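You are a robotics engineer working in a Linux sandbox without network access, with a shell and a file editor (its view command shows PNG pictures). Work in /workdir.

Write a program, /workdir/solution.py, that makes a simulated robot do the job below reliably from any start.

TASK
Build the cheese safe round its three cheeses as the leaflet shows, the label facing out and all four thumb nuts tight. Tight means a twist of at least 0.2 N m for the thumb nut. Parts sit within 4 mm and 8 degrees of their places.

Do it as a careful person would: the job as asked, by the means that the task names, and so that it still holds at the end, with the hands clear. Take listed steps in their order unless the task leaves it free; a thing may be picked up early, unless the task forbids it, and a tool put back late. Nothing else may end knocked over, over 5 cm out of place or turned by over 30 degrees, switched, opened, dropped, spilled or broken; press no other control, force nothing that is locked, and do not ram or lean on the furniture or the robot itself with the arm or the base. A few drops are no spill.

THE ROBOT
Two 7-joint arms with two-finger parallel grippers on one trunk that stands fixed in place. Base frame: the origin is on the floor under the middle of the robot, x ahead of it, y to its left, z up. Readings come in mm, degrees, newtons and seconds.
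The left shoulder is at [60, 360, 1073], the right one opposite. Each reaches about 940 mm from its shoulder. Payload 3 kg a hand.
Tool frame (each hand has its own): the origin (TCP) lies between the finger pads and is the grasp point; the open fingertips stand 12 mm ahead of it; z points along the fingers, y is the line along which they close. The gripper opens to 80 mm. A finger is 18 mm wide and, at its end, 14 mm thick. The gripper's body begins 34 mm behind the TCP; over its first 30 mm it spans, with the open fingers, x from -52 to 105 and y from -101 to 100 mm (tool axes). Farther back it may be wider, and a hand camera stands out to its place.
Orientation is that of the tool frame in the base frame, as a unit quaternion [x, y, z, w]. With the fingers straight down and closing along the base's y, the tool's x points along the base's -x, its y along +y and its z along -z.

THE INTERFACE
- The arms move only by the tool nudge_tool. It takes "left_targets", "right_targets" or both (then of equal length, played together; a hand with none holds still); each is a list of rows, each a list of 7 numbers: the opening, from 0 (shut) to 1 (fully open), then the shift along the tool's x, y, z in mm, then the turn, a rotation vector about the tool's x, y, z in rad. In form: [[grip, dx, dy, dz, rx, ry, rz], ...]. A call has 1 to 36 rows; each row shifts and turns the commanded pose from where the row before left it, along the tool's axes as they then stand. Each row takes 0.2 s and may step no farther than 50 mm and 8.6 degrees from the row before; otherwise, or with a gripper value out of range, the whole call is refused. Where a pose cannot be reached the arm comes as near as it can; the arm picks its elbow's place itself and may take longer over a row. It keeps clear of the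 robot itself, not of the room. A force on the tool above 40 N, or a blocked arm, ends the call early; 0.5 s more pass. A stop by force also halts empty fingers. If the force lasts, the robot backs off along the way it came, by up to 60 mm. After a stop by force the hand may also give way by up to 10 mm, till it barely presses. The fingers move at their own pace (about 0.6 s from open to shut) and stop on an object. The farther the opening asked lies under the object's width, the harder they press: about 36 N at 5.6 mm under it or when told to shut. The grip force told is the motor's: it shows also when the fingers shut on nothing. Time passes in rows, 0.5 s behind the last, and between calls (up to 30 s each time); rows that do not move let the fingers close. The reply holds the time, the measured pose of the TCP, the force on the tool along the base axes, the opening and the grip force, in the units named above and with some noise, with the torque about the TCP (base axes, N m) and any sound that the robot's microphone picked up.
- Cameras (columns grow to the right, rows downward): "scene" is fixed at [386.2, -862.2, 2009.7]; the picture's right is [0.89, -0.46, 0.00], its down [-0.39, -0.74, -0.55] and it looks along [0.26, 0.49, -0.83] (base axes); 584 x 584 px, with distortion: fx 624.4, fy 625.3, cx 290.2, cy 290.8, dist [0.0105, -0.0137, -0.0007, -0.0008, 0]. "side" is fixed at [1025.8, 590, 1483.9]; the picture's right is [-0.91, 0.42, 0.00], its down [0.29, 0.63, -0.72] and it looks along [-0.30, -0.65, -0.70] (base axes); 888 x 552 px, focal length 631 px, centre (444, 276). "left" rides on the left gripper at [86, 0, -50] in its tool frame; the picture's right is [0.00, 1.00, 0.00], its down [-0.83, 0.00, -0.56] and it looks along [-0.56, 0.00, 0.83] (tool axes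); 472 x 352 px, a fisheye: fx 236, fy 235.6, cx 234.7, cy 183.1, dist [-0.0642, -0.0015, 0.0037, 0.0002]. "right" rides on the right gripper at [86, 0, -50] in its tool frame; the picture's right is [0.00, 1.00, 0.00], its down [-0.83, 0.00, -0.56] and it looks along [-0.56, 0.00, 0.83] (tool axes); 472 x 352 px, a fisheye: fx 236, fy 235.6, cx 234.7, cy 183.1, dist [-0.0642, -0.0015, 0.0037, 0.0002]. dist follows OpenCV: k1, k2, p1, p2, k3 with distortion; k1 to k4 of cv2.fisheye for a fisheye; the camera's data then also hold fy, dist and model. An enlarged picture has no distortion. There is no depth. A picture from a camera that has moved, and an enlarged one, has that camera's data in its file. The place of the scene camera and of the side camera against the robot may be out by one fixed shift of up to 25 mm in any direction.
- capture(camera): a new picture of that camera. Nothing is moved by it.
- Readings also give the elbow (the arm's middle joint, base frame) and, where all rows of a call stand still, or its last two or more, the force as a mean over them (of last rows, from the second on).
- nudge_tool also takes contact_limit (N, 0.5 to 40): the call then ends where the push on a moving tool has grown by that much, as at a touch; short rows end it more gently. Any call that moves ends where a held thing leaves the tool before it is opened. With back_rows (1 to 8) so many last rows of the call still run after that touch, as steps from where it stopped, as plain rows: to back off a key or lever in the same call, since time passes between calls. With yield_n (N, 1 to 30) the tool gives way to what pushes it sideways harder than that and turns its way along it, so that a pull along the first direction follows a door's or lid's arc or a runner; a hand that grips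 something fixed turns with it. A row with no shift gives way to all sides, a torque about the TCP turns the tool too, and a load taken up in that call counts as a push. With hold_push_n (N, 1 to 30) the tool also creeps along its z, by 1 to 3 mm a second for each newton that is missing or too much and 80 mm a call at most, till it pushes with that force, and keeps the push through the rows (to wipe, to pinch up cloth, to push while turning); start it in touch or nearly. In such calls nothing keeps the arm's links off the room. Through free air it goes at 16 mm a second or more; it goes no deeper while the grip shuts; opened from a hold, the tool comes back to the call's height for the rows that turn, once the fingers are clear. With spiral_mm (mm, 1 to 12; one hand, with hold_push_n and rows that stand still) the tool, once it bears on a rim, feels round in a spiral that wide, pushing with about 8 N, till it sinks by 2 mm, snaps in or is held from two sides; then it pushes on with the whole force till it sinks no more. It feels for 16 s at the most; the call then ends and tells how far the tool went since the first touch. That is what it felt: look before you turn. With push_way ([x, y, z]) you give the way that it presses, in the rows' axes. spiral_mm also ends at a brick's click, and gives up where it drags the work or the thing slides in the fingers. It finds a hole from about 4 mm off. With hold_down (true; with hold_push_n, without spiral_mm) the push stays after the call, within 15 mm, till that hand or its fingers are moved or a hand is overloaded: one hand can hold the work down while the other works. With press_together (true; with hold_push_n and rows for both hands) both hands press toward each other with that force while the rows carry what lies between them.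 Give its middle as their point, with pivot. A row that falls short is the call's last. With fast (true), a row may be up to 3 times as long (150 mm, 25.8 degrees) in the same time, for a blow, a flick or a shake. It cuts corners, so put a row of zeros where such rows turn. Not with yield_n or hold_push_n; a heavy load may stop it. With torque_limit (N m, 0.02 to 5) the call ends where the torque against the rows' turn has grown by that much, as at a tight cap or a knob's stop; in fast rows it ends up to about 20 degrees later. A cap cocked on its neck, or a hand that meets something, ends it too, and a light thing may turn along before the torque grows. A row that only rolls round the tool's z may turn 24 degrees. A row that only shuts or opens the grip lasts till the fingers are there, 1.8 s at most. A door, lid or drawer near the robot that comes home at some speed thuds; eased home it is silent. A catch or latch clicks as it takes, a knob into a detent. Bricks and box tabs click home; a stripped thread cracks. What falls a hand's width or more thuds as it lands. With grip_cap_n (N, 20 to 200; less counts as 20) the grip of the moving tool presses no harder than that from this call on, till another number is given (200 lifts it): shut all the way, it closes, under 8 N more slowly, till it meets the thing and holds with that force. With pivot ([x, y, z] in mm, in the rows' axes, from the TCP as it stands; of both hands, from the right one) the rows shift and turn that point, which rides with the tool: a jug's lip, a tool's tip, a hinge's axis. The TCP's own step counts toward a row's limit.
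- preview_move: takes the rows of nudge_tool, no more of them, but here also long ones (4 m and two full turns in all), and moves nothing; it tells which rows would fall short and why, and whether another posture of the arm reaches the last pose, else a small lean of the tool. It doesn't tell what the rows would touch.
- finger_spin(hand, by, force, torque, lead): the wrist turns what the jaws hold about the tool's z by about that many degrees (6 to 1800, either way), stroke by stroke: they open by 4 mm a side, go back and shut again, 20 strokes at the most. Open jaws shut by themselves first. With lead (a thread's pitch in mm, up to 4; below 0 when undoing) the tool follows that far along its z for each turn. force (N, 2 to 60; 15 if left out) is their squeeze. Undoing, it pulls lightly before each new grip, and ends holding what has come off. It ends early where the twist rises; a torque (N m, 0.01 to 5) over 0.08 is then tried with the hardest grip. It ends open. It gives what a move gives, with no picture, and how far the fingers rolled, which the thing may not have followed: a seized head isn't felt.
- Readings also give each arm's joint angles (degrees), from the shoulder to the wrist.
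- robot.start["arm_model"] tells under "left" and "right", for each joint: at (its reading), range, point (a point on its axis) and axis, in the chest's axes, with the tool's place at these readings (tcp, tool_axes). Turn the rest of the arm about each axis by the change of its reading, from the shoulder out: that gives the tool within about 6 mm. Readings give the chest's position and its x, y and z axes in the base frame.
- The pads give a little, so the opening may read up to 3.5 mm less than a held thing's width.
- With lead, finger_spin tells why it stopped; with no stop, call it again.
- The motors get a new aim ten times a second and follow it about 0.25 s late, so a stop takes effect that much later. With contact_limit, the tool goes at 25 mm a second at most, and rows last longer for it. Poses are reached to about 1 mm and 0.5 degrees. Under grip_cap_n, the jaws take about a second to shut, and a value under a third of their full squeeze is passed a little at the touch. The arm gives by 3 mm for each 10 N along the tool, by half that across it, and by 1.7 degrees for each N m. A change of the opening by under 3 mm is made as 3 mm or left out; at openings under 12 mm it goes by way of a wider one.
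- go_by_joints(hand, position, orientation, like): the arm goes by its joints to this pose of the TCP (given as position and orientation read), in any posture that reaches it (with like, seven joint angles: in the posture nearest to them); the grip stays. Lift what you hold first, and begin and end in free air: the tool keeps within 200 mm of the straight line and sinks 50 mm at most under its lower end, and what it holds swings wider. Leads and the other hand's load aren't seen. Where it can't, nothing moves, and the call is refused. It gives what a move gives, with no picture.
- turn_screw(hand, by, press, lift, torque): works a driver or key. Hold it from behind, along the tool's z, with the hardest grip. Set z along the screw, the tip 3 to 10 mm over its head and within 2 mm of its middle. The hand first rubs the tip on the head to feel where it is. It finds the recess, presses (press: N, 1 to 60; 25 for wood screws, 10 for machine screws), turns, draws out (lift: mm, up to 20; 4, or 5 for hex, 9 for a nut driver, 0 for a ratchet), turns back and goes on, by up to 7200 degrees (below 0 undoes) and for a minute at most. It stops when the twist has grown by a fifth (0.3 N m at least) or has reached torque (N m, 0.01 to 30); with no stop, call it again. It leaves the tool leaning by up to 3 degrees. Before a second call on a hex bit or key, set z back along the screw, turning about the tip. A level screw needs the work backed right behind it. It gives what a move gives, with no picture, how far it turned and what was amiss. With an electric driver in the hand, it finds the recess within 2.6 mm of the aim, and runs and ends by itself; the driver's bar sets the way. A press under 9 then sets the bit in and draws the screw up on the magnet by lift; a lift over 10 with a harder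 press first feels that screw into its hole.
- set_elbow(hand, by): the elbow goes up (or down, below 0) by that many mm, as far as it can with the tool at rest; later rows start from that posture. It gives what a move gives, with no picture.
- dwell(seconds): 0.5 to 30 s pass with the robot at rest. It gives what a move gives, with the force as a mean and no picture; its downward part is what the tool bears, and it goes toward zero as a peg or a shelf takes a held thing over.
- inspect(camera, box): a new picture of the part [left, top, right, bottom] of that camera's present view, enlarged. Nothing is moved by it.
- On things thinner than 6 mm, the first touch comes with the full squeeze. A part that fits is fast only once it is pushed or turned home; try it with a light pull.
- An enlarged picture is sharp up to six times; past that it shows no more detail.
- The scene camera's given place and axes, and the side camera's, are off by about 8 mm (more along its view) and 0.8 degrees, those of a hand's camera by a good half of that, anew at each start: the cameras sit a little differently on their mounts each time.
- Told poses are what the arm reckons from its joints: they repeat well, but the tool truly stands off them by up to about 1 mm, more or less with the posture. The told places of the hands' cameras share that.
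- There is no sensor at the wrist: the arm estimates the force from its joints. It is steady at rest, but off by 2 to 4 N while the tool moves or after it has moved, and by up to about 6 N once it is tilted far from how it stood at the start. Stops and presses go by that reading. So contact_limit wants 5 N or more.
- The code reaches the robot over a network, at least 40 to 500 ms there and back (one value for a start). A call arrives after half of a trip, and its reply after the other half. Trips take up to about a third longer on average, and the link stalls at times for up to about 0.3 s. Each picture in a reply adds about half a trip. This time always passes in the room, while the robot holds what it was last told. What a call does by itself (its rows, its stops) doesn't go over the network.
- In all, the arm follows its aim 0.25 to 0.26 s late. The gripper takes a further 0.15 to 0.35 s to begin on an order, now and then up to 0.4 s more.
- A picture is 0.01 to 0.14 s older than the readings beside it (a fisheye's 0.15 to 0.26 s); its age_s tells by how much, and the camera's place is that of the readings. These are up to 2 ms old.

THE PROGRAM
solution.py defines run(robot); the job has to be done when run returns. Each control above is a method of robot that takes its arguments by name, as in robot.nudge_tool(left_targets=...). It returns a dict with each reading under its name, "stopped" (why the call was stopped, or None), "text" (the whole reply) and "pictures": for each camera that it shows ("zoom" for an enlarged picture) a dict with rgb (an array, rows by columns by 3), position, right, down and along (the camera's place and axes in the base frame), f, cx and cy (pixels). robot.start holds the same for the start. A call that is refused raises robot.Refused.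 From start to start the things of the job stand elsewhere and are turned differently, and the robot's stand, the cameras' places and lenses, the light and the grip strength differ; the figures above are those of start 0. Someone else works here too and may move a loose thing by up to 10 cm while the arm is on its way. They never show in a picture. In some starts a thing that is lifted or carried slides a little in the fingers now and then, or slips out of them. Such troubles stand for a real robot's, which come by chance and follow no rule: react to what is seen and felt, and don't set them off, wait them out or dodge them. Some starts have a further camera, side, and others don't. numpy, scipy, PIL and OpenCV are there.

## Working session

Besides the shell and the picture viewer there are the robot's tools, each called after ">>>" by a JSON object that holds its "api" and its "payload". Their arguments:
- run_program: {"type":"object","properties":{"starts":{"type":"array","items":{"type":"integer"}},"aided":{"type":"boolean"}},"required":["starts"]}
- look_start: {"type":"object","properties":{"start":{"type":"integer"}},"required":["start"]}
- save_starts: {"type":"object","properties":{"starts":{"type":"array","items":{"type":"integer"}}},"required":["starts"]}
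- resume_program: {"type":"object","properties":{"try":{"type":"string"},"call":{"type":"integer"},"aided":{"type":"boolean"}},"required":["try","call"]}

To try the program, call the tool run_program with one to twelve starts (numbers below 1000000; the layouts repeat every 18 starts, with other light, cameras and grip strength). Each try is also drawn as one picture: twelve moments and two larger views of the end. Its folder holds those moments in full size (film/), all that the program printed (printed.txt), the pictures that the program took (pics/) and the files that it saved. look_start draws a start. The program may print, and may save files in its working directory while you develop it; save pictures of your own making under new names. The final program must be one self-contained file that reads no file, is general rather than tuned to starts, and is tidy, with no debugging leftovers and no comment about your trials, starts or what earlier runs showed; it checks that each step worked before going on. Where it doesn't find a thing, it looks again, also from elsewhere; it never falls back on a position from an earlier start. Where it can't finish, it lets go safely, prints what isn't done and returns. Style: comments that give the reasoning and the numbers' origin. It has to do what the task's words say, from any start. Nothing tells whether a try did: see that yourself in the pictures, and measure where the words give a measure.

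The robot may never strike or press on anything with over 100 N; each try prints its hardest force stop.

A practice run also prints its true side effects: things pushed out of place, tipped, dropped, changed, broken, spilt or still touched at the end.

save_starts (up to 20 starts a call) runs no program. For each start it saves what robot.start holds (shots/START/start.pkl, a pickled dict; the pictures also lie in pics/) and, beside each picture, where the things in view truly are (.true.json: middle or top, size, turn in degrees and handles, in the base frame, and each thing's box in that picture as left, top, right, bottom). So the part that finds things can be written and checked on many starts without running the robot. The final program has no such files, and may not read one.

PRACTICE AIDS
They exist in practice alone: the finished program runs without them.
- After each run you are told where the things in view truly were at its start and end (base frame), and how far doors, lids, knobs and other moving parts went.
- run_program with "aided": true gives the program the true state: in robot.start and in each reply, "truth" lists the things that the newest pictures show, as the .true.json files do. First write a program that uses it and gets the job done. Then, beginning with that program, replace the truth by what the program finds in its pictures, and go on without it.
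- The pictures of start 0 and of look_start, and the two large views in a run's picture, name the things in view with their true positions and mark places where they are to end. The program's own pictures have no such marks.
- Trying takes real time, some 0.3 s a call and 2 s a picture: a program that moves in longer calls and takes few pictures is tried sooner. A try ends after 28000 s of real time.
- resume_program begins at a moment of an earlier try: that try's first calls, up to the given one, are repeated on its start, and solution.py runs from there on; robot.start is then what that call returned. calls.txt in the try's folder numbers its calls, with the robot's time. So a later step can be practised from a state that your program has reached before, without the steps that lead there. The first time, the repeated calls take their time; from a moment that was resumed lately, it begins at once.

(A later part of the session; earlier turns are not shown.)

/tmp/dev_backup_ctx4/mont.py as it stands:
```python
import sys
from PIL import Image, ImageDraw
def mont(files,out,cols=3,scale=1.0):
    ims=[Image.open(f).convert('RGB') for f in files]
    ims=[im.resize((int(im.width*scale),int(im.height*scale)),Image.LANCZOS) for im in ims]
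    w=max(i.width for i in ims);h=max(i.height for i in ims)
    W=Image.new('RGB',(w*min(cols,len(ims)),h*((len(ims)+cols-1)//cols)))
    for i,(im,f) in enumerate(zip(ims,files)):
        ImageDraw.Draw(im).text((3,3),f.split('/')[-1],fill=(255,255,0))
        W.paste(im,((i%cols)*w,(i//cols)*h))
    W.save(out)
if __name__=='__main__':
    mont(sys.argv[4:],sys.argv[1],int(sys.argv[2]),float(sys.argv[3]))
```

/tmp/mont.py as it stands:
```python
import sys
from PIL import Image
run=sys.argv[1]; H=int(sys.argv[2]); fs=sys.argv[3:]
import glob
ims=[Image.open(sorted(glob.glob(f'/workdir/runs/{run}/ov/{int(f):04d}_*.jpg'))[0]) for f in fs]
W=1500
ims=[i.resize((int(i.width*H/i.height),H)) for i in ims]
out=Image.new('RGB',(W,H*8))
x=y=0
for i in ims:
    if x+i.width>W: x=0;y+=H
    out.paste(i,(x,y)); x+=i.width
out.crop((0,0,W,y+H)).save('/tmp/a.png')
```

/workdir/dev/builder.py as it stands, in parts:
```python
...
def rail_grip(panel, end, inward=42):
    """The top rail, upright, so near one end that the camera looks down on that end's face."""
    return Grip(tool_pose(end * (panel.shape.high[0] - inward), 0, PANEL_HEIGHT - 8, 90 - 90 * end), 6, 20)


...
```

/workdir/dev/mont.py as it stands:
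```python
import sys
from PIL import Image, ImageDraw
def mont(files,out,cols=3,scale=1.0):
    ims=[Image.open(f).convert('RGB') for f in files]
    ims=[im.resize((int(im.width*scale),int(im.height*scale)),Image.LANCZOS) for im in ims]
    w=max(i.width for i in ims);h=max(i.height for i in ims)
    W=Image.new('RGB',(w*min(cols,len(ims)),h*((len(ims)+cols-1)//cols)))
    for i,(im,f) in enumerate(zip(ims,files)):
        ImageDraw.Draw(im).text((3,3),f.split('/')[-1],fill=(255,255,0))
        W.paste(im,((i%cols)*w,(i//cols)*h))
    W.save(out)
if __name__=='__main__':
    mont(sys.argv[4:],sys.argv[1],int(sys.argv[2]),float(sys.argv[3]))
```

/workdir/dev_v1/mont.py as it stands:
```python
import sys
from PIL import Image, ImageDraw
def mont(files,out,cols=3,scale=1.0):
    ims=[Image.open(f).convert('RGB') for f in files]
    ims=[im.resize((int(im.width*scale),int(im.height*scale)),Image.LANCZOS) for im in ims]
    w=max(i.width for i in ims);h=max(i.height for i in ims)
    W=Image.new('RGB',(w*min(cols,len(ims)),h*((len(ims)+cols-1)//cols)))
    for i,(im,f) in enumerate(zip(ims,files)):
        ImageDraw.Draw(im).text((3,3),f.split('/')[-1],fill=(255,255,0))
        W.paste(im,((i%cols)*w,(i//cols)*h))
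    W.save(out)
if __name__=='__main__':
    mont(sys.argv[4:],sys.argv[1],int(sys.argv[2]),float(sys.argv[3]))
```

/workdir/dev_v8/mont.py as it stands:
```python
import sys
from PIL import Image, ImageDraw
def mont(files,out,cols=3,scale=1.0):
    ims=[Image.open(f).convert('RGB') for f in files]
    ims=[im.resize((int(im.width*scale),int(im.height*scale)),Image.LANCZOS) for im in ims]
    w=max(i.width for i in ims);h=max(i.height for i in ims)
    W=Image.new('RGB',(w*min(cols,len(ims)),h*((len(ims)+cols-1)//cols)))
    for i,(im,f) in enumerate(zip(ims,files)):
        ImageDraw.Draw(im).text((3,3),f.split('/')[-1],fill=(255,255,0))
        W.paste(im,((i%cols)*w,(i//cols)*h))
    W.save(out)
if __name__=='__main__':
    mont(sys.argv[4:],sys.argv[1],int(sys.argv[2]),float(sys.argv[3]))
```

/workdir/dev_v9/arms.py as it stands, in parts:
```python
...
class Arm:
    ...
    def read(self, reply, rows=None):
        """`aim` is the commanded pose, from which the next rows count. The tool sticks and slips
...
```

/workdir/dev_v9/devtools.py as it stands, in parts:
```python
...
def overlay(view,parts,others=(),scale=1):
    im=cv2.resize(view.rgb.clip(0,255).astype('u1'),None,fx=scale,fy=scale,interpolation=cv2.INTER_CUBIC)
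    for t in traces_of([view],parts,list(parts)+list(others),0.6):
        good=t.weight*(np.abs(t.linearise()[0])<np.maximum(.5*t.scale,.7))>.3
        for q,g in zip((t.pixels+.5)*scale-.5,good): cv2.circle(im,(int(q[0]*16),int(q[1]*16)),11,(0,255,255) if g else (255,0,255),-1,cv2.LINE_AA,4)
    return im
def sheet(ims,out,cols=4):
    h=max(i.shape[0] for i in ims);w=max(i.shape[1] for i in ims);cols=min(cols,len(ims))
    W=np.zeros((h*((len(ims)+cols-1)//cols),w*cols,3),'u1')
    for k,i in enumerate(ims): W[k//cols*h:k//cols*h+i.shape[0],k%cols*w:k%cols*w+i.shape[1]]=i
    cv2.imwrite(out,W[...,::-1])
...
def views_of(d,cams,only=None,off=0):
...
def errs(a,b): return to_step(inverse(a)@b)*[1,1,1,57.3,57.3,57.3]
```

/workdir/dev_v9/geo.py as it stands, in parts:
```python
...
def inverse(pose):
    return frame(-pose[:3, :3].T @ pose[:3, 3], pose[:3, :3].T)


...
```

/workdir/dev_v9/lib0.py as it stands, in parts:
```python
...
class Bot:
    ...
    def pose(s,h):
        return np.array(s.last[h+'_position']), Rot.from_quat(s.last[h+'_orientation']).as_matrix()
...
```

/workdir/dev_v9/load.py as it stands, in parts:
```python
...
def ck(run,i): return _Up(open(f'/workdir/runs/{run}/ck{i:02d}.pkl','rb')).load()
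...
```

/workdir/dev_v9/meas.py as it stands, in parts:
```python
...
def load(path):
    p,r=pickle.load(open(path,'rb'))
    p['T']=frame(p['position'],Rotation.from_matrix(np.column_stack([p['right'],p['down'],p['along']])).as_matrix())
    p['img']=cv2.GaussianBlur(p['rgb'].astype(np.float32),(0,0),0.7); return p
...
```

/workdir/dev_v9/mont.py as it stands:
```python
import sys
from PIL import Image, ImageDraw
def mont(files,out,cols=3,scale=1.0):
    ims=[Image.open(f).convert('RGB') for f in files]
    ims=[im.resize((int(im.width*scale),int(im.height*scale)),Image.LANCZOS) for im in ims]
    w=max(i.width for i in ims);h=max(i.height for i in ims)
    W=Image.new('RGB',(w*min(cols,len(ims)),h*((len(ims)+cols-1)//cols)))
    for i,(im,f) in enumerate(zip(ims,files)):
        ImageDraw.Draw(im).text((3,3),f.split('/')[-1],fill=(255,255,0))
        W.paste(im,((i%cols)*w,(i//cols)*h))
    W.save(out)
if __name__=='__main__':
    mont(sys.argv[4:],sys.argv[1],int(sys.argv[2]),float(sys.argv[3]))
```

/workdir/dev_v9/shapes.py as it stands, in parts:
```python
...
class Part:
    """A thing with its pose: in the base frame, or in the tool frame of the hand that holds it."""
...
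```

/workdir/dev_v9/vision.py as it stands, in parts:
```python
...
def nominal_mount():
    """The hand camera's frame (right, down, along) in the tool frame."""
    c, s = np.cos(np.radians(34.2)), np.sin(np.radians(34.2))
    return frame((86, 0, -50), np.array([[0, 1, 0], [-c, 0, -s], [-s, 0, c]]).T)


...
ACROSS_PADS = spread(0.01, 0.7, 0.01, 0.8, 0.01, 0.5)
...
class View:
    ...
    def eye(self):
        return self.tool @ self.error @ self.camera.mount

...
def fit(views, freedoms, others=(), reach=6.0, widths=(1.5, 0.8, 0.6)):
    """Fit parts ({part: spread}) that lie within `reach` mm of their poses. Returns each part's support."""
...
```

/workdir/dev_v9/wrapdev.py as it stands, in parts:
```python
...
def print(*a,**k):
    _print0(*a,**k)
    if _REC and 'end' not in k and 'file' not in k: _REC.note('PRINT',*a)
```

```bash
cd /workdir; for r in runs/02[1-4]_*; do grep -h "panel right sup" $r/log.txt | awk -v r=$(basename $r) '{print r, $0}' ; done | sed 's/\[[0-9]* [0-9]*\] *//' | python3 -c "
import sys,re
import numpy as np
rows=[]
for l in sys.stdin:
    m=re.match(r'(\S+) fit (\w+) panel right sup (\S+) d \[(.*?)\] at \[(.*?)\]',l)
    if m: rows.append((m[1],m[2],float(m[3]),np.array(m[4].split(),float),np.array(m[5].split(),float)))
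print(len(rows))
for r in rows:
    if abs(r[3][5])>0.3 or abs(r[3][3])>0.35: print(r[0],r[1],r[2],r[3],r[4])
print(np.percentile([abs(r[3][5]) for r in rows],[50,75,90,95]), np.percentile([abs(r[3][3]) for r in rows],[50,75,90,95]))
"
```

```text
231
021_start33 long 0.84 [-0.    0.65 -0.    0.09  0.   -0.39] [-4.4510e+01  6.5000e-01  1.1470e+02  0.0000e+00 -1.4000e-01 -1.7962e+02]
021_start34 short 0.88 [-0.    0.6   0.    0.26 -0.    0.31] [-19.81   0.6  115.61   0.32   0.4  179.7 ]
021_start34 labelled 0.83 [-0.    1.46  0.01  0.61  0.    0.19] [-4.5120e+01  1.4600e+00  1.1510e+02 -3.0000e-02  9.6000e-01  1.7982e+02]
021_start53 labelled 0.78 [-0.01  1.55  0.01  0.49  0.    0.6 ] [-44.97   1.55 114.9    0.53   0.76 179.41]
021_start53 labelled 0.75 [ 0.03  1.51  0.02  0.88 -0.01 -0.24] [-4.5680e+01  3.0700e+00  1.1419e+02 -2.0000e-02  2.1400e+00  1.7962e+02]
021_start53 labelled 0.8 [-0.02 -1.88  0.01 -1.08  0.01  0.29] [-49.97   1.2  112.11  -3.41   0.44 179.34]
021_start54 short 0.73 [ 0.    0.76 -0.   -0.24 -0.   -0.46] [-35.79  -0.76 115.17  -0.23   0.16   0.46]
021_start54 short 0.35 [-0.03  1.77  0.04  0.8   0.01  0.1 ] [-35.38  -2.78 109.77   0.42   0.36   0.7 ]
021_start55 labelled 0.86 [-0.   -0.59  0.   -0.28 -0.   -0.36] [ -45.3    -0.59  114.47    0.33    0.43 -179.65]
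021_start57 long 0.71 [ 0.   -0.52  0.   -0.07  0.   -0.45] [-4.4210e+01  5.2000e-01  1.1504e+02 -7.0000e-02  1.5000e-01  4.5000e-01]
021_start57 short 0.82 [ 0.   -0.13  0.    0.14 -0.   -0.56] [-3.5970e+01  1.3000e-01  1.1553e+02  1.4000e-01 -2.0000e-02  5.6000e-01]
021_start57 short 0.83 [ 0.    0.03  0.    0.21  0.   -0.61] [-3.6760e+01 -3.0000e-02  1.1447e+02  2.1000e-01  4.0000e-02  6.1000e-01]
021_start57 labelled 0.91 [ 0.   -0.3   0.    0.03  0.   -0.45] [-4.4660e+01  3.0000e-01  1.1526e+02  3.0000e-02  1.5000e-01  4.5000e-01]
022_start60 long 0.83 [ 0.    0.64 -0.    0.09 -0.   -0.51] [-4.4070e+01 -6.4000e-01  1.1495e+02  9.0000e-02  2.6000e-01  5.1000e-01]
022_start61 long 0.79 [ 0.   -0.44  0.   -0.32 -0.    0.36] [-4.4810e+01  4.4000e-01  1.1517e+02 -3.2000e-01  1.1000e-01 -3.6000e-01]
022_start61 labelled 0.8 [ 0.   -0.52  0.   -0.47 -0.    0.12] [-45.9    0.52 114.48  -0.47  -0.17  -0.12]
022_start62 short 0.75 [-0.01  1.04  0.    0.34  0.    0.67] [-36.74   1.04 114.23  -0.18   0.54 179.35]
022_start62 short 0.68 [ 0.   -0.64  0.   -0.22  0.    0.48] [-2.8690e+01  6.4000e-01  1.1495e+02 -2.2000e-01  1.0000e-01 -4.8000e-01]
022_start62 short 0.65 [-0.    0.44  0.    0.13 -0.    0.39] [-3.6200e+01  4.4000e-01  1.1508e+02  1.6000e-01  2.1000e-01  1.7962e+02]
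022_start63 short 0.67 [-0.    1.97  0.02  1.06  0.    0.11] [-3.635e+01 -1.970e+00  1.142e+02  1.060e+00  1.000e-01 -1.200e-01]
022_start63 short 0.72 [-0.   -1.83  0.02 -0.97  0.   -0.03] [-3.3380e+01 -1.3000e-01  1.1492e+02  1.4000e-01  1.5800e+00 -4.0000e-02]
022_start65 short 0.98 [-0.01  0.71  0.    0.27  0.    0.48] [-37.1    0.71 114.43  -0.42   0.42 179.53]
022_start65 labelled 0.75 [-0.    1.59  0.01  0.68 -0.    0.25] [-4.4840e+01  1.5900e+00  1.1486e+02  8.0000e-02  1.0700e+00  1.7976e+02]
022_start65 labelled 0.88 [-0.01 -1.45  0.   -0.65  0.   -0.11] [-4.5990e+01  4.5000e-01  1.1421e+02 -8.2000e-01  1.3000e-01  1.7967e+02]
022_start69 long 0.82 [ 0.   -0.12  0.   -0.12  0.    0.43] [-44.86   0.12 115.42  -0.12   0.39  -0.43]
022_start69 short 0.83 [-0.    0.    0.    0.07  0.    0.45] [-3.5850e+01  0.0000e+00  1.1470e+02  1.5000e-01  1.1000e-01  1.7956e+02]
022_start69 short 0.88 [ 0.    0.2   0.   -0.06  0.    0.57] [-2.7530e+01 -2.0000e-01  1.1501e+02 -6.0000e-02  2.0000e-02 -5.7000e-01]
022_start69 labelled 0.88 [-0.   -0.19  0.   -0.02 -0.    0.39] [-4.5430e+01 -1.9000e-01  1.1450e+02  3.2000e-01 -3.0000e-02  1.7962e+02]
023_start71 long 0.78 [-0.01  2.01  0.    0.31  0.    0.83] [-44.64   2.01 115.4    0.21   0.49 179.19]
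023_start71 long 0.77 [-0.01  2.01  0.    0.26 -0.    0.87] [-4.4400e+01  2.0100e+00  1.1485e+02  1.0000e-02  4.1000e-01  1.7915e+02]
023_start71 short 0.86 [-0.    0.98  0.    0.22  0.    0.42] [-3.6490e+01  9.8000e-01  1.1558e+02 -1.0000e-02  3.5000e-01  1.7959e+02]
023_start71 short 0.97 [-0.    0.86  0.    0.21 -0.    0.37] [-3.6990e+01  8.6000e-01  1.1467e+02  2.0000e-02  3.4000e-01  1.7965e+02]
023_start71 labelled 0.77 [-0.01  2.11  0.01  0.74  0.    0.33] [-44.52   2.11 115.24   0.49   1.16 179.68]
023_start71 labelled 0.86 [-0.   -1.31  0.   -0.6   0.   -0.05] [-44.26   0.84 116.76   0.7    0.32 179.73]
023_start75 short 0.72 [ 0.    0.43  0.   -0.12  0.    0.31] [-2.9080e+01 -4.3000e-01  1.1504e+02 -1.1000e-01 -3.2000e-01 -3.1000e-01]
023_start75 labelled 0.72 [ 0.   -0.17  0.   -0.36 -0.    0.22] [-45.81   0.17 114.19  -0.36  -0.19  -0.22]
023_start79 long 0.71 [ 0.    0.25  0.    0.11 -0.   -0.38] [-4.5330e+01 -2.5000e-01  1.1467e+02  1.1000e-01  1.2000e-01  3.8000e-01]
023_start81 short 0.56 [-0.    0.74  0.01  0.71  0.    0.41] [-3.6420e+01 -7.4000e-01  1.1479e+02  7.1000e-01  2.0000e-02 -4.1000e-01]
023_start82 short 0.82 [ 0.01  2.08  0.    0.17 -0.   -1.13] [-35.05  -2.08 115.44   0.17   0.13   1.13]
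023_start82 labelled 0.7 [ 0.    2.09  0.01  0.62 -0.   -0.22] [-45.15  -2.09 114.87   0.62  -0.16   0.23]
024_start84 short 0.85 [ 0.   -0.21 -0.   -0.04 -0.   -0.35] [-3.5680e+01  2.1000e-01  1.1476e+02 -4.0000e-02 -1.0000e-02  3.5000e-01]
024_start84 labelled 0.84 [ 0.    0.11 -0.    0.09 -0.   -0.41] [-4.4700e+01 -1.1000e-01  1.1504e+02  9.0000e-02  1.5000e-01  4.1000e-01]
024_start86 short 0.86 [ 0.   -1.18  0.   -0.39  0.    0.17] [-35.49   1.18 115.04  -0.39   0.21  -0.17]
024_start88 long 0.83 [-0.01  2.54  0.    0.31 -0.    0.92] [-4.5050e+01  2.5400e+00  1.1467e+02 -2.0000e-02  4.8000e-01  1.7910e+02]
024_start88 long 0.57 [ 0.03  0.01  0.02  0.38 -0.01 -0.51] [-44.52   2.65 115.47   0.41   0.92 179.48]
024_start88 long 0.79 [-0.01  2.53  0.    0.37  0.    0.89] [-44.02   2.53 114.87   0.51   0.58 179.12]
024_start88 long 0.81 [-0.01  2.32  0.    0.37  0.    0.71] [-43.91   2.32 115.56   0.34   0.59 179.31]
024_start88 long 0.9 [-0.01  2.51  0.    0.28  0.    0.93] [-4.4980e+01  2.5100e+00  1.1443e+02  8.0000e-02  4.4000e-01  1.7909e+02]
024_start88 long 0.67 [ 0.02 -0.11  0.01  0.22 -0.01 -0.37] [-4.5120e+01  2.5000e+00  1.1507e+02 -2.0000e-02  6.4000e-01  1.7933e+02]
024_start88 long 0.85 [-0.01  2.48  0.    0.29 -0.    0.9 ] [-44.89   2.48 115.93   0.64   0.45 179.11]
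024_start88 long 0.56 [ 0.02  0.04  0.01  0.31 -0.01 -0.41] [-52.31   2.46 112.99  -5.14   0.81 179.45]
024_start88 long 0.84 [-0.01  2.41  0.    0.31  0.    0.8 ] [-4.4740e+01  2.4100e+00  1.1480e+02 -1.6000e-01  4.8000e-01  1.7922e+02]
024_start88 long 0.51 [ 0.04 -0.07  0.03  0.55 -0.01 -0.8 ] [-44.78   2.62 115.97  -0.18   1.19 179.77]
024_start88 long 0.85 [-0.01  2.33  0.    0.34  0.    0.74] [-4.4230e+01  2.3300e+00  1.1530e+02  1.0000e-01  5.4000e-01  1.7928e+02]
024_start88 long 0.53 [ 0.04 -0.07  0.02  0.49 -0.01 -0.73] [-4.4490e+01  2.5900e+00  1.1619e+02 -9.0000e-02  1.0800e+00  1.7969e+02]
024_start88 long 0.87 [-0.01  2.51  0.    0.28 -0.    0.9 ] [-4.5290e+01  2.5100e+00  1.1462e+02  2.0000e-02  4.5000e-01  1.7911e+02]
024_start88 long 0.59 [ 0.02 -0.18  0.02  0.34 -0.01 -0.57] [-45.68   2.46 115.16  -0.27   0.83 179.53]
024_start92 long 0.75 [ 0.    0.75  0.   -0.02  0.   -0.42] [-4.5910e+01 -7.5000e-01  1.1463e+02 -2.0000e-02 -1.0000e-01  4.2000e-01]
024_start94 long 0.79 [ 0.    0.21  0.   -0.1   0.    0.48] [-4.540e+01 -2.100e-01  1.154e+02 -1.000e-01  1.300e-01 -4.800e-01]
024_start94 short 0.9 [ 0.    0.4   0.   -0.08 -0.    0.5 ] [-3.5310e+01 -4.0000e-01  1.1513e+02 -8.0000e-02  3.0000e-02 -5.0000e-01]
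024_start94 short 0.88 [ 0.    0.33  0.   -0.08 -0.    0.55] [-3.5810e+01 -3.3000e-01  1.1533e+02 -8.0000e-02  1.7000e-01 -5.5000e-01]
024_start94 labelled 0.91 [0.   0.4  0.   0.   0.   0.51] [-45.75  -0.4  114.46   0.     0.    -0.51]
[0.13 0.27 0.5  0.72] [0.1   0.195 0.34  0.575]
```

```bash
cd /workdir; python3 /tmp/mont.py 024_start88 700 239 241 242 252; dev/lg 024_start88 12 13 200 | sed -n '30,75p' | cut -c1-200
```

```text
[248 384] moved 0.15
[249 386] STOP
[249 386] play r8 [ 747.9 -485.2 987.9 267.73 -0.58 0.56] w6.2 g28.2 F[-0.5 -0.6 -1.5] CL6 
[250 389] play r12 [ 747.6 -485.9 1037.6 267.73 -0.66 0.47] w6.2 g28.5 F[-0.9 1.2 -1.4] CL12 
[251 390] play r3 [ 793.1 -483.3 1035.1 268.38 -0.33 0.32] w6.2 g28.1 F[-0.7 1.6 0.3] 
[252 390] fit long panel right sup 0.57 d [ 0.03 0.01 0.02 0.38 -0.01 -0.51] at [-44.52 2.65 115.47 0.41 0.92 179.48]
[252 390] endface foot 15.599999999999955 [-0. 0. -0.4 0. -4.3 0. ] at [-0.07 1.05 -0.13 -0.57 -4.04 -0.56]
[252 390] PRINT Starting the step again: the long panel hangs askew in the fingers.
[253 391] play l2 [ 640.1 469.4 1021.5 179.89 -0.34 -0.11] w19.5 g0.0 F[-0.4 0. 0.3] r2 [ 793.3 -483.1 1035.4 268.38 -0.33 0.32] w6.2 g28.3 F[-0.7 2.4 0. ] 
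[255 397] play r25 [ 751. -254. 874.9 208.73 4.06 0.14] w6.2 g27.7 F[-0.4 0.9 -1.1] 
[256 400] STOP
[256 400] play r15 [ 752.4 -253.4 854.4 208.73 4.06 0.14] w6.2 g28.1 F[-0.7 0.6 0.5] CL7 
[257 402] play r1 [ 752.5 -253.3 854.3 208.73 4.06 0.14] w13.3 g0.0 F[-0.6 0.6 0.3] 
[258 402] play r2 [ 751.3 -253.2 855.1 210.27 -0.06 -0.22] w13.3 g0.1 F[ 0.2 2.4 -1.8] CL7 
[259 404] play r2 [ 751.2 -252.7 854.9 210.27 -0.06 -0.22] w13.3 g0.2 F[ 0.4 2.3 -2.3] CL7 
[260 405] play r1 [ 750.9 -252.1 854.6 210.16 0.36 0.02] w6.2 g28.4 F[ 0.3 1.8 -1.5] 
[261 405] fit long panel sup 0.69 d [1. 1.6 0.16 0.08 0.03 0.44] at [ 790.07 -228.11 740.16 30.44 0.09]
[262 406] play r1 [ 750.9 -252.1 854.6 210.16 0.36 0.02] w13.3 g0.2 F[ 0.1 1.8 -1.5] 
[263 407] play r2 [ 752.2 -251.8 854.8 209.66 -0.3 0.2 ] w13.3 g0.1 F[-2.2 1.6 -2.1] CL7 
[264 408] play r1 [ 752.2 -251.8 854.8 209.66 -0.3 0.2 ] w6.2 g28.1 F[-2.1 1.5 -2.1] 
[265 409] play r2 [ 751.7 -251.5 887.3 209.66 -0.3 0.2 ] w6.2 g27.9 F[-0.8 1.2 -1.9] 
[266 415] play r25 [ 793.8 -483.3 1034.8 269.6 -0.49 -0. ] w6.2 g27.9 F[-2. 0.4 -1.3] 
[267 415] fit long panel right sup 0.79 d [-0.01 2.53 0. 0.37 0. 0.89] at [-44.02 2.53 114.87 0.51 0.58 179.12]
[267 415] endface foot 12.649999999999967 [-0. 0. 2. -0. 0.17 -0. ] at [ 0.31 1.09 1.62 -0.37 0.5 -0.89]
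[268 415] fit base sup 0.79 d [ 0.01 0.08 0.45 0.02 -0.02 -0.07] at [ 677.97 -436.5 740.45 -90.85 0.03]
[269 415] fit post top sup 1.00 d [ 0.35 0.58 -0.3 -0.01 0. 0.15] at [ 745.97 -532.18 884.15 89.3 0.01]
[270 415] fit post top sup 1.00 d [ 0.06 -0.85 0.02 -0.01 -0. -0.03] at [ 749.33 -341.71 884.47 179.12 0.01]
[271 417] play r5 [ 748.7 -487.6 1006.7 267.81 -3.65 0.01] w6.2 g28.3 F[-2.3 1. 0.3] 
[272 419] play r7 [ 747.9 -487.1 998.5 267.81 -3.65 0.01] w6.2 g27.9 F[-1.5 2.2 0.8] CL6 
[273 419] moved 0.10
[274 420] play r2 [ 747.9 -487.3 999.2 267.82 -3. 0.19] w6.2 g28.3 F[-0.5 1.6 0.1] CL6 
[275 422] play r5 [ 748.3 -484.4 995.7 267.73 -1.06 0.38] w6.2 g27.6 F[ 0.8 -1.9 2.6] CL6 
[276 422] moved 0.05
[277 423] STOP
[277 423] play r8 [ 748.4 -486. 994.2 267.73 -1.3 0.3 ] w6.2 g28.2 F[-1.4 -2.3 1.6] CL6 
[278 426] play r11 [ 747.9 -483.8 1043.8 268.38 -0.57 0.24] w6.2 g27.9 F[-1.3 0.4 -2.8] CL12 
[279 427] play r3 [ 793.8 -481.8 1036.7 267.73 -0.49 0.31] w6.2 g28.4 F[ 0.2 -0.6 -0.3] 
[280 427] fit long panel right sup 0.80 d [-0. -0.01 -0. -0.07 0. 0.06] at [-43.67 2.68 117.01 0.78 0.25 178.85]
[280 427] endface foot 12.999999999999964 [-0. -0. -0.1 0. -0.57 0. ] at [ 0.3 1.46 1.53 -0.15 -0.07 -1.16]
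[281 427] fit base sup 0.76 d [-0.38 -0.05 0.87 -0.04 -0.01 -0. ] at [ 677.92 -436.12 740.87 -90.86 0.05]
[282 427] fit post top sup 1.00 d [ 0.14 0.4 -0.27 -0.01 0. 0.04] at [ 746.09 -532.01 884.6 89.18 0.01]
[283 427] fit post top sup 1.00 d [-0.07 -0.35 -0.06 -0. -0. 0.22] at [ 749.41 -341.82 884.81 179.36 0. ]
[284 430] play r5 [ 748. -487.1 1007.8 267.8 -2.99 -0.3 ] w6.2 g28.4 F[ 0.2 -0.7 -0.5] 
[285 432] play r7 [ 748.4 -487.3 1000.2 267.81 -3.4 -0.07] w6.2 g28.0 F[-1. 0.2 1.1] CL6 
[286 432] moved 0.00
[287 433] play r2 [ 748.2 -487.7 999.4 267.82 -2.28 0.28] w6.2 g27.9 F[-0.4 0.3 0.5] CL6 
```

View /tmp/a.png

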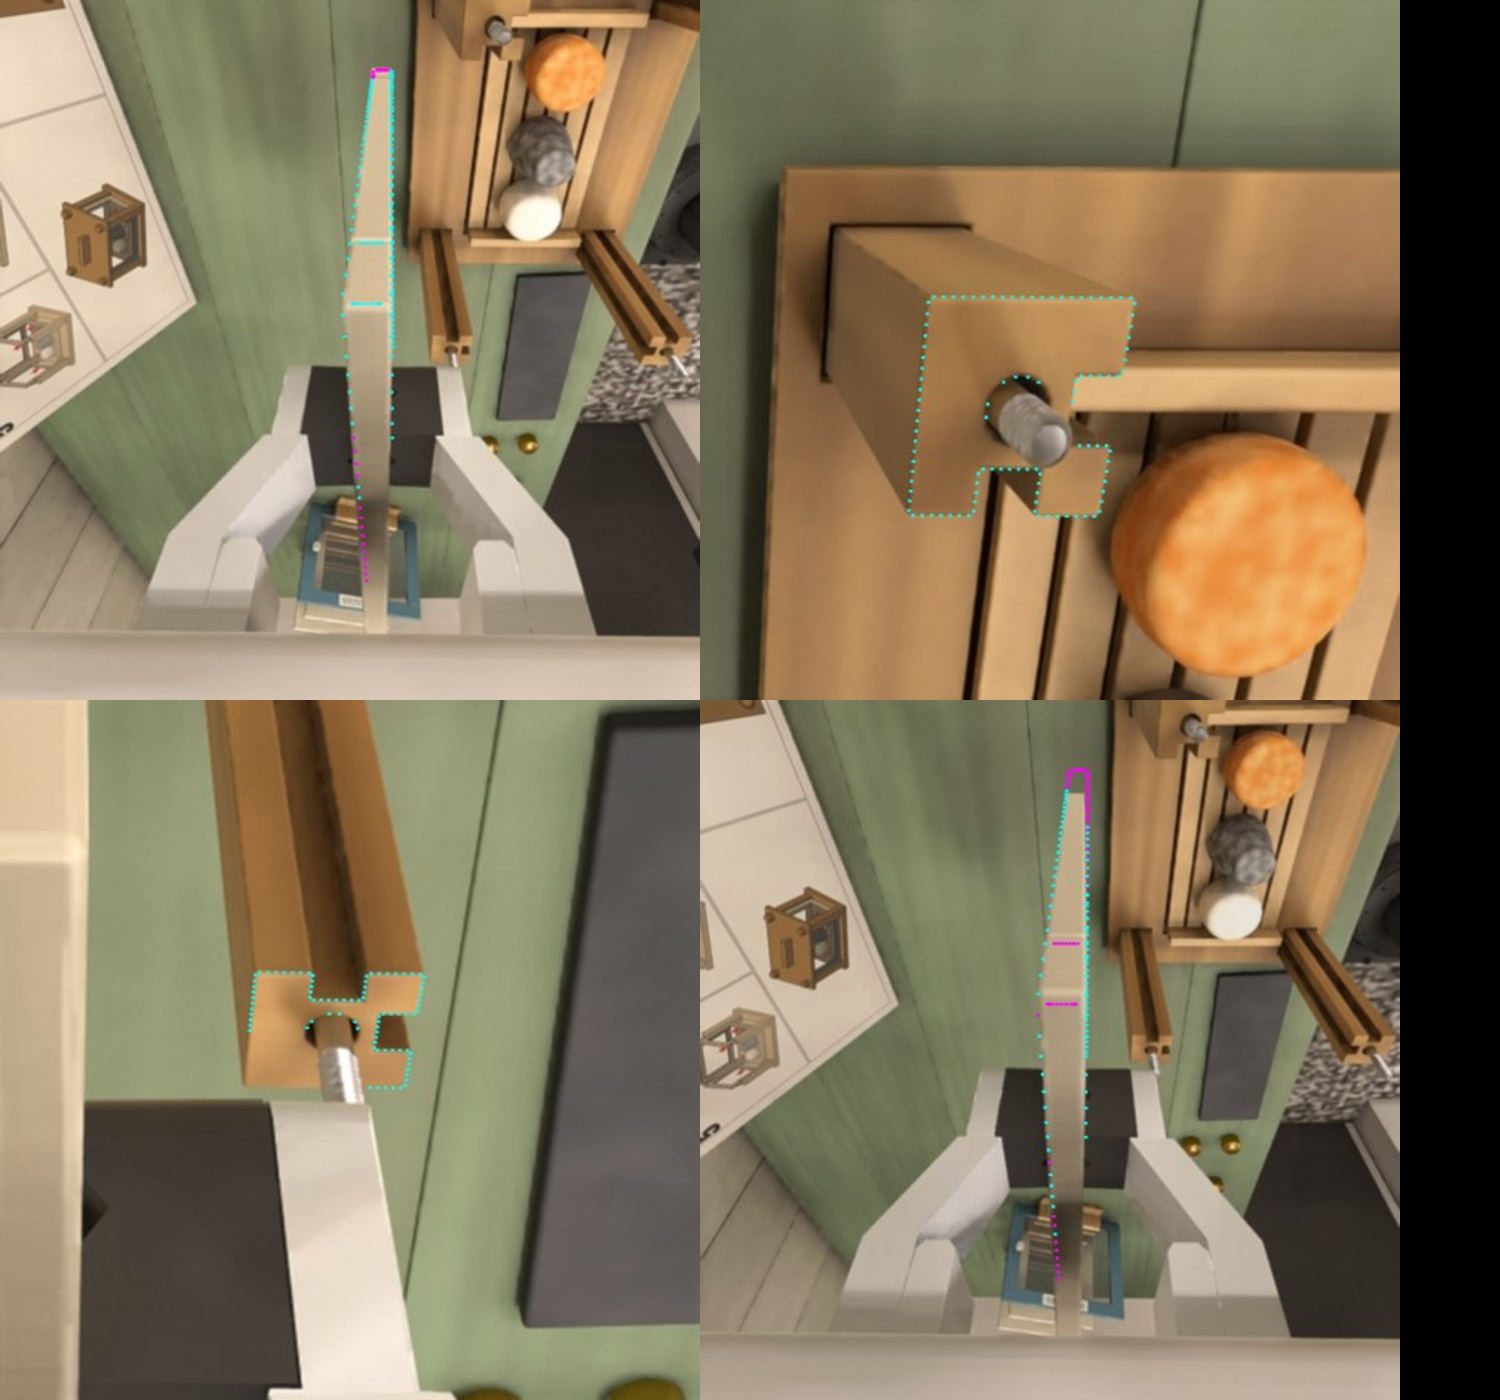

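```bash
cd /workdir; cat dev/load.py dev/wrapdev.py dev/rec.py dev/devtools.py; ls runs/02[34]_*/record.pkl | wc -l; grep -h "mount\|calib" runs/024_start88/log.txt | head
```

```text
# offline loader: exec all sources + devtools, and load checkpoints
import sys,pickle,io
D='/workdir/dev/'
for f in 'geo shapes vision finder arms routes bench builder devtools'.split(): exec(compile(open(D+f+'.py').read(),D+f+'.py','exec'))
class _Up(pickle.Unpickler):
    def persistent_load(s,i):
        return None if i=='robot' else TOPPLED[i[6:]] if i[:6]=='topld:' else SHAPES.get(i[6:],SHAPES['nut']) if i[:6]=='shape:' else globals()[i[6:]]
def ck(run,i): return _Up(open(f'/workdir/runs/{run}/ck{i:02d}.pkl','rb')).load()
def P_(P): return np.r_[P[:3,3],yaw_of(P),tilt_of(P)]
import os as _os
np.set_printoptions(suppress=True,precision=2,linewidth=200)
_REC=None
def _e(a,b): return to_step(inverse(a)@b)*[1,1,1,57.3,57.3,57.3]
def _p(P): return np.r_[P[:3,3],yaw_of(P),tilt_of(P)]
def _overlay(view,parts,others):
    im=view.rgb.clip(0,255).astype('u1').copy()
    for t in traces_of([view],parts,others,0.6):
        good=t.weight*(np.abs(t.linearise()[0])<np.maximum(.5*t.scale,.7))>.3
        for q,g in zip(t.pixels,good): cv2.circle(im,(int(q[0]*16),int(q[1]*16)),9,(0,255,255) if g else (255,0,255),-1,cv2.LINE_AA,4)
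    return im
_fit0=fit
def fit(views,freedoms,others=(),*a,**k):
    before={p:p.pose for p in freedoms}
    r=_fit0(views,freedoms,others,*a,**k)
    if _REC and not _QUIET and 'widths' not in k and not (len(views)==1 and a==() and k.get('reach')==0):
        for p in freedoms: _REC.note('  fit',p.kind,p.hand or '','sup %.2f'%r[p],'d',_e(before[p],p.pose),'at',to_step(inverse(before[p]@inverse(before[p]))@p.pose@turn('x',180))*[1,1,1,57.3,57.3,57.3] if p.hand else _p(p.pose))
        if views and _REC.n>_SURVEYED[0]:
            ims=[cv2.resize(_overlay(v,list(freedoms),list(dict.fromkeys([*others,*freedoms]))),(472,472)) for v in views]
            _os.makedirs('ov',exist_ok=True); cv2.imwrite(f'ov/{_REC.n:04d}_{list(freedoms)[0].kind.split()[0]}.jpg',np.hstack(ims)[...,::-1],[1,88])
    return r
_SURVEYED=[0]; _QUIET=[]
_mo0=make_out
def make_out(guess,views,others,cargo):
    _QUIET.append(1)
    try: part,sup=_mo0(guess,views,others,cargo)
    finally: _QUIET.pop()
    close=views[0].lens.get('model')!='fisheye' if views else False
    if _REC:
        _REC.note('  make_out','close' if close else 'wide',part.kind,'sup %.2f'%sup,'middle',part.middle,'yaw %.0f tilt %.0f'%(yaw_of(part.pose),tilt_of(part.pose)),'up',part.pose[2,:3])
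        if close:
            ims=[cv2.resize(_overlay(v,[part],others),(472,472)) for v in views]
            _os.makedirs('ov',exist_ok=True); cv2.imwrite(f'ov/{_REC.n:04d}_found_{part.kind.split()[0]}.jpg',np.hstack(ims)[...,::-1],[1,88])
    return part,sup
_held0=fit_held
def fit_held(view,part,sigma,others):
    p0=part.pose; r=_held0(view,part,sigma,others)
    if _REC:
        _REC.note('  hold',part.kind,'sup %.2f'%r,'d(tool)',_e(np.eye(4),part.pose@inverse(p0)),'at',_e(np.eye(4),part.pose@turn('x',180)))
        _os.makedirs('ov',exist_ok=True); cv2.imwrite(f'ov/{_REC.n:04d}_hold_{part.kind.split()[0]}.jpg',cv2.resize(_overlay(view,[part],others),(472,472))[...,::-1],[1,88])
    return r
_mp0,_ms0,_ls0=EndFace.measured_pose,EndFace.moved_since,label_side
_ei0=EndFace.__init__
def _ei(s,view,panel): _ei0(s,view,panel); s.dev=view,panel
def _mp(s):
    r=_mp0(s); view,panel=s.dev
    _REC.note('  endface foot',s.foot(),None if r is None else _e(np.eye(4),r@inverse(s.pose)),'at',None if r is None else _e(np.eye(4),r@inverse(panel.pose@inverse(s.pose)@inverse(rail_grip(panel,np.sign(r[0,0])).pose))))
    return r
def _ms(s,e):
    r=_ms0(s,e); _REC.note('  moved %.2f'%r); return r
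EndFace.__init__,EndFace.measured_pose,EndFace.moved_since=_ei,_mp,_ms
def label_side(view,panel):
    r=_ls0(view,panel); pose=view.seen_pose(panel); side=np.sign(inverse(pose)[1,3])
    red=lambda xs: view.colours(to_pixels(view.lens,apply(pose,[(x,3*side,RAIL+z) for x in xs for z in(4,7,10)]))[None])[0,:,0].mean()
    _REC.note('  label',r,'seen side',side,'ratio %.2f'%(red(range(-24,25,3))/red((-46,-42,-38,38,42,46)))); return r
_play0=Rig.play
_CAP=[2700]
def _play(s,rows,**o):
    if s.robot.clock>_CAP[0]: _CAP[0]=1e9; raise Failure('dev time cap')
    r=_play0(s,rows,**o)
    _REC.note('play',*[f'{a.name[0]}{len(q)} {a.stance(a.pose)} w{a.width} g{s.robot.last.get(a.name+"_grip_force")} F{a.force} M{np.array(s.robot.last[a.name+"_moment"])}' for a,q in rows.items()],o or '',s.robot.last.get('heard') or '')
    return r
Rig.play=_play
class _Pk(_pickle.Pickler):
    def persistent_id(s,o):
        if isinstance(o,Recorder): return 'robot'
        if isinstance(o,Shape):
            for k,v in SHAPES.items():
                if v is o: return 'shape:'+k
            for k,v in TOPPLED.items():
                if v is o: return 'topld:'+k
        if isinstance(o,type) and globals().get(o.__name__) is o: return 'class:'+o.__name__
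class _Up(_pickle.Unpickler):
    def persistent_load(s,i):
        return _REC if i=='robot' else SHAPES[i[6:]] if i[:6]=='shape:' else TOPPLED[i[6:]] if i[:6]=='topld:' else globals()[i[6:]]
def run(robot):
    global _REC
    robot=_REC=Recorder(robot); first=0
    if RESUME:
        import io,base64
        first,n0,blob=RESUME; b=_Up(io.BytesIO(base64.b64decode(blob))).load(); robot.n=n0
        if 'left_position' in robot.start:
            for a in b.arms: a.read(robot.start)
    else: b=Builder(robot)
    steps=b.steps(); import re
    S=int((re.findall(r'start(\d+)$',_os.getcwd())or[-1])[0]); skip=globals().get('SKIPS',{}).get(S,SKIP if not ONLY or S in ONLY else [])
    try:
        for i,(name,step) in enumerate(steps):
            if i<first or name in skip: continue
            if i>=STOP: break
            with open(f'ck{i:02d}.pkl','wb') as f: _Pk(f).dump(b); _pickle.dump(robot.n,f)
            robot.note('=====',i,name); t=robot.clock
            _SURVEYED[0]=10**9 if i==0 else 0
            b.carry_out(step)
            print(i,name,'%.0f'%(robot.clock-t),end='; ')
        with open(f'ck{i if i>=STOP else i+1:02d}.pkl','wb') as f: _Pk(f).dump(b); _pickle.dump(robot.n,f)
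        if EXTRA: EXTRA(b,S)
        if STOP>50: b.stand_down(); print('DONE %.0f'%robot.clock)
    except Exception as e:
        robot.note('EXC',_traceback.format_exc()); print('\nFAILED',name,repr(e))
        b.stand_down()
_print0=print
def print(*a,**k):
    _print0(*a,**k)
    if _REC and 'end' not in k and 'file' not in k: _REC.note('PRINT',*a)


# ---------------------------------------------------------------- dev wrapper
import pickle as _pickle, time as _time, traceback as _traceback
class Recorder:
    def __init__(s, robot):
        s._r=robot; s.start=robot.start; s.Refused=robot.Refused; s.n=0; s.clock=robot.start.get('clock',0)
        s.f=open('record.pkl','wb'); s.log=open('log.txt','w'); s._dump('start',{},robot.start)
    def _dump(s,name,kw,r):
        if isinstance(r,dict):
            r=dict(r); r['pictures']={c:{**{k:v for k,v in p.items() if k!='rgb'},'png':cv2.imencode('.png',p['rgb'])[1]} for c,p in r.get('pictures',{}).items()}
        _pickle.dump((name,kw,r),s.f); s.f.flush()
    def note(s,*a):
        print(f'[{s.n} {s.clock:.0f}]',*a,file=s.log); s.log.flush()
    def __getattr__(s,name):
        def call(**kw):
            try: r=getattr(s._r,name)(**kw)
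            except s.Refused as e:
                s.n+=1; s._dump(name,kw,str(e)); s.note('REFUSED',name,e); raise
            s.n+=1; s.clock=r.get('clock',s.clock); s._dump(name,kw,r); s.last=r
            if r.get('stopped'): s.note('stopped',name,r['stopped'][:110])
            return r
        return call
import pickle, json, glob, time
np.set_printoptions(suppress=True,precision=2,linewidth=160)
def load_view(path,cams):
    p,r=pickle.load(open(path,'rb'))
    h='left' if np.linalg.norm(p['position']-r['left_position'])<110 else 'right'
    return View(p,cams[h],frame(r[h+'_position'],Rotation.from_quat(r[h+'_orientation']).as_matrix()),r[h+'_gripper_width'])
KIND={'cheese safe base':'base','grooved post':'post','slatted rack':'rack','long gauze panel':'long panel','short gauze panel':'short panel','labelled gauze panel':'labelled panel','cheese safe roof':'roof','thumb nut':'nut'}
def truth_parts(s):
    T={}
    for f in glob.glob(f'/workdir/shots/{s}/pics/*.true.json'):
        for t in json.load(open(f))['things']: T[(t['name'],tuple(t['centre']))]=t
    out=[]
    for t in T.values():
        k=KIND.get(t['name'],t['name']); P=placed(*t['centre'][:2],t['foot_top_z'][0],t['yaw'])
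        if k=='labelled panel': P=P@shift(y=5.5)
        out.append(Part(k,P))
    return out
def overlay(view,parts,others=(),scale=1):
    im=cv2.resize(view.rgb.clip(0,255).astype('u1'),None,fx=scale,fy=scale,interpolation=cv2.INTER_CUBIC)
    for t in traces_of([view],parts,list(parts)+list(others),0.6):
        good=t.weight*(np.abs(t.linearise()[0])<np.maximum(.5*t.scale,.7))>.3
        for q,g in zip((t.pixels+.5)*scale-.5,good): cv2.circle(im,(int(q[0]*16),int(q[1]*16)),11,(0,255,255) if g else (255,0,255),-1,cv2.LINE_AA,4)
    return im
def sheet(ims,out,cols=4):
    h=max(i.shape[0] for i in ims);w=max(i.shape[1] for i in ims);cols=min(cols,len(ims))
    W=np.zeros((h*((len(ims)+cols-1)//cols),w*cols,3),'u1')
    for k,i in enumerate(ims): W[k//cols*h:k//cols*h+i.shape[0],k%cols*w:k%cols*w+i.shape[1]]=i
    cv2.imwrite(out,W[...,::-1])
def load_record(d):
    out=[]
    with open(d+'/record.pkl','rb') as f:
        while True:
            try: n,kw,r=pickle.load(f)
            except Exception: break
            out.append((n,kw,r))
    return out
def decoded(r):
    r=dict(r); r['pictures']={c:{**{k:v for k,v in p.items() if k!='png'},'rgb':cv2.imdecode(p['png'],1)} for c,p in r['pictures'].items()}
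    return r
def views_of(d,cams,only=None,off=0):
    V={}; last=None
    for i,(n,kw,r) in enumerate(load_record(d)):
        if isinstance(r,str): continue
        if 'left_position' in r: last=r
        if n in('capture','inspect') and (only is None or i+off in only):
            h=kw['camera']
            if h not in cams: continue
            p=list(decoded(r)['pictures'].values())[0]
            V[i+off]=View(p,cams[h],last[h+'_gripper_width'])
    return V
def errs(a,b): return to_step(inverse(a)@b)*[1,1,1,57.3,57.3,57.3]
24
```

```bash
cd /workdir; cat > /tmp/p1.py <<'E'
exec(open('/workdir/dev/load.py').read())
import re
run='024_start88'
b=ck(run,12); cams={a.name:a.camera for a in b.arms}
print('mount vs nominal',errs(nominal_mount(),cams['right'].mount),' told vs nominal',errs(nominal_mount(),cams['right'].told_mount))
V=views_of('/workdir/runs/'+run,cams,{239,267})
v=V[239]; print(v.rgb.shape,v.lens['f'])
p=Part('long panel',None,'right'); g=rail_grip(p,-1); p.pose=inverse(g.pose)
print(p.pose)
for end in(-1,1):
    g=rail_grip(p,end); p.pose=inverse(g.pose)
    im=overlay(v,[p],scale=2.5)
    print(fit([v],{p:ACROSS_PADS},reach=4),errs(np.eye(4),p.pose@g.pose))
im2=overlay(v,[p],scale=2.5)
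h,w=im.shape[:2]
sheet([im[:,w//2-250:w//2+250],im2[:,w//2-250:w//2+250],cv2.resize(v.rgb.astype('u1'),None,fx=2.5,fy=2.5,interpolation=cv2.INTER_CUBIC)[:,w//2-250:w//2+250]],'/tmp/a.png',3)
E
python3 /tmp/p1.py
```

```text
mount vs nominal [ 3.03  5.21  1.1  -0.56 -0.21 -0.38]  told vs nominal [ 0.4  -0.72  0.35  0.04 -0.01  0.06]
(472, 472, 3) 304.3
[[ -1.   0.   0. -45.]
 [  0.   1.   0.  -0.]
 [  0.   0.  -1. 115.]
 [  0.   0.   0.   1.]]
{<__main__.Part object at 0x7f7afc723f50>: 0.8207630515098572} [ 0.    1.23 -0.   -0.29  0.   -0.93]
{<__main__.Part object at 0x7f7afc723f50>: 0.8207630515098572} [ 0.    1.23 -0.   -0.29  0.   -0.93]
```

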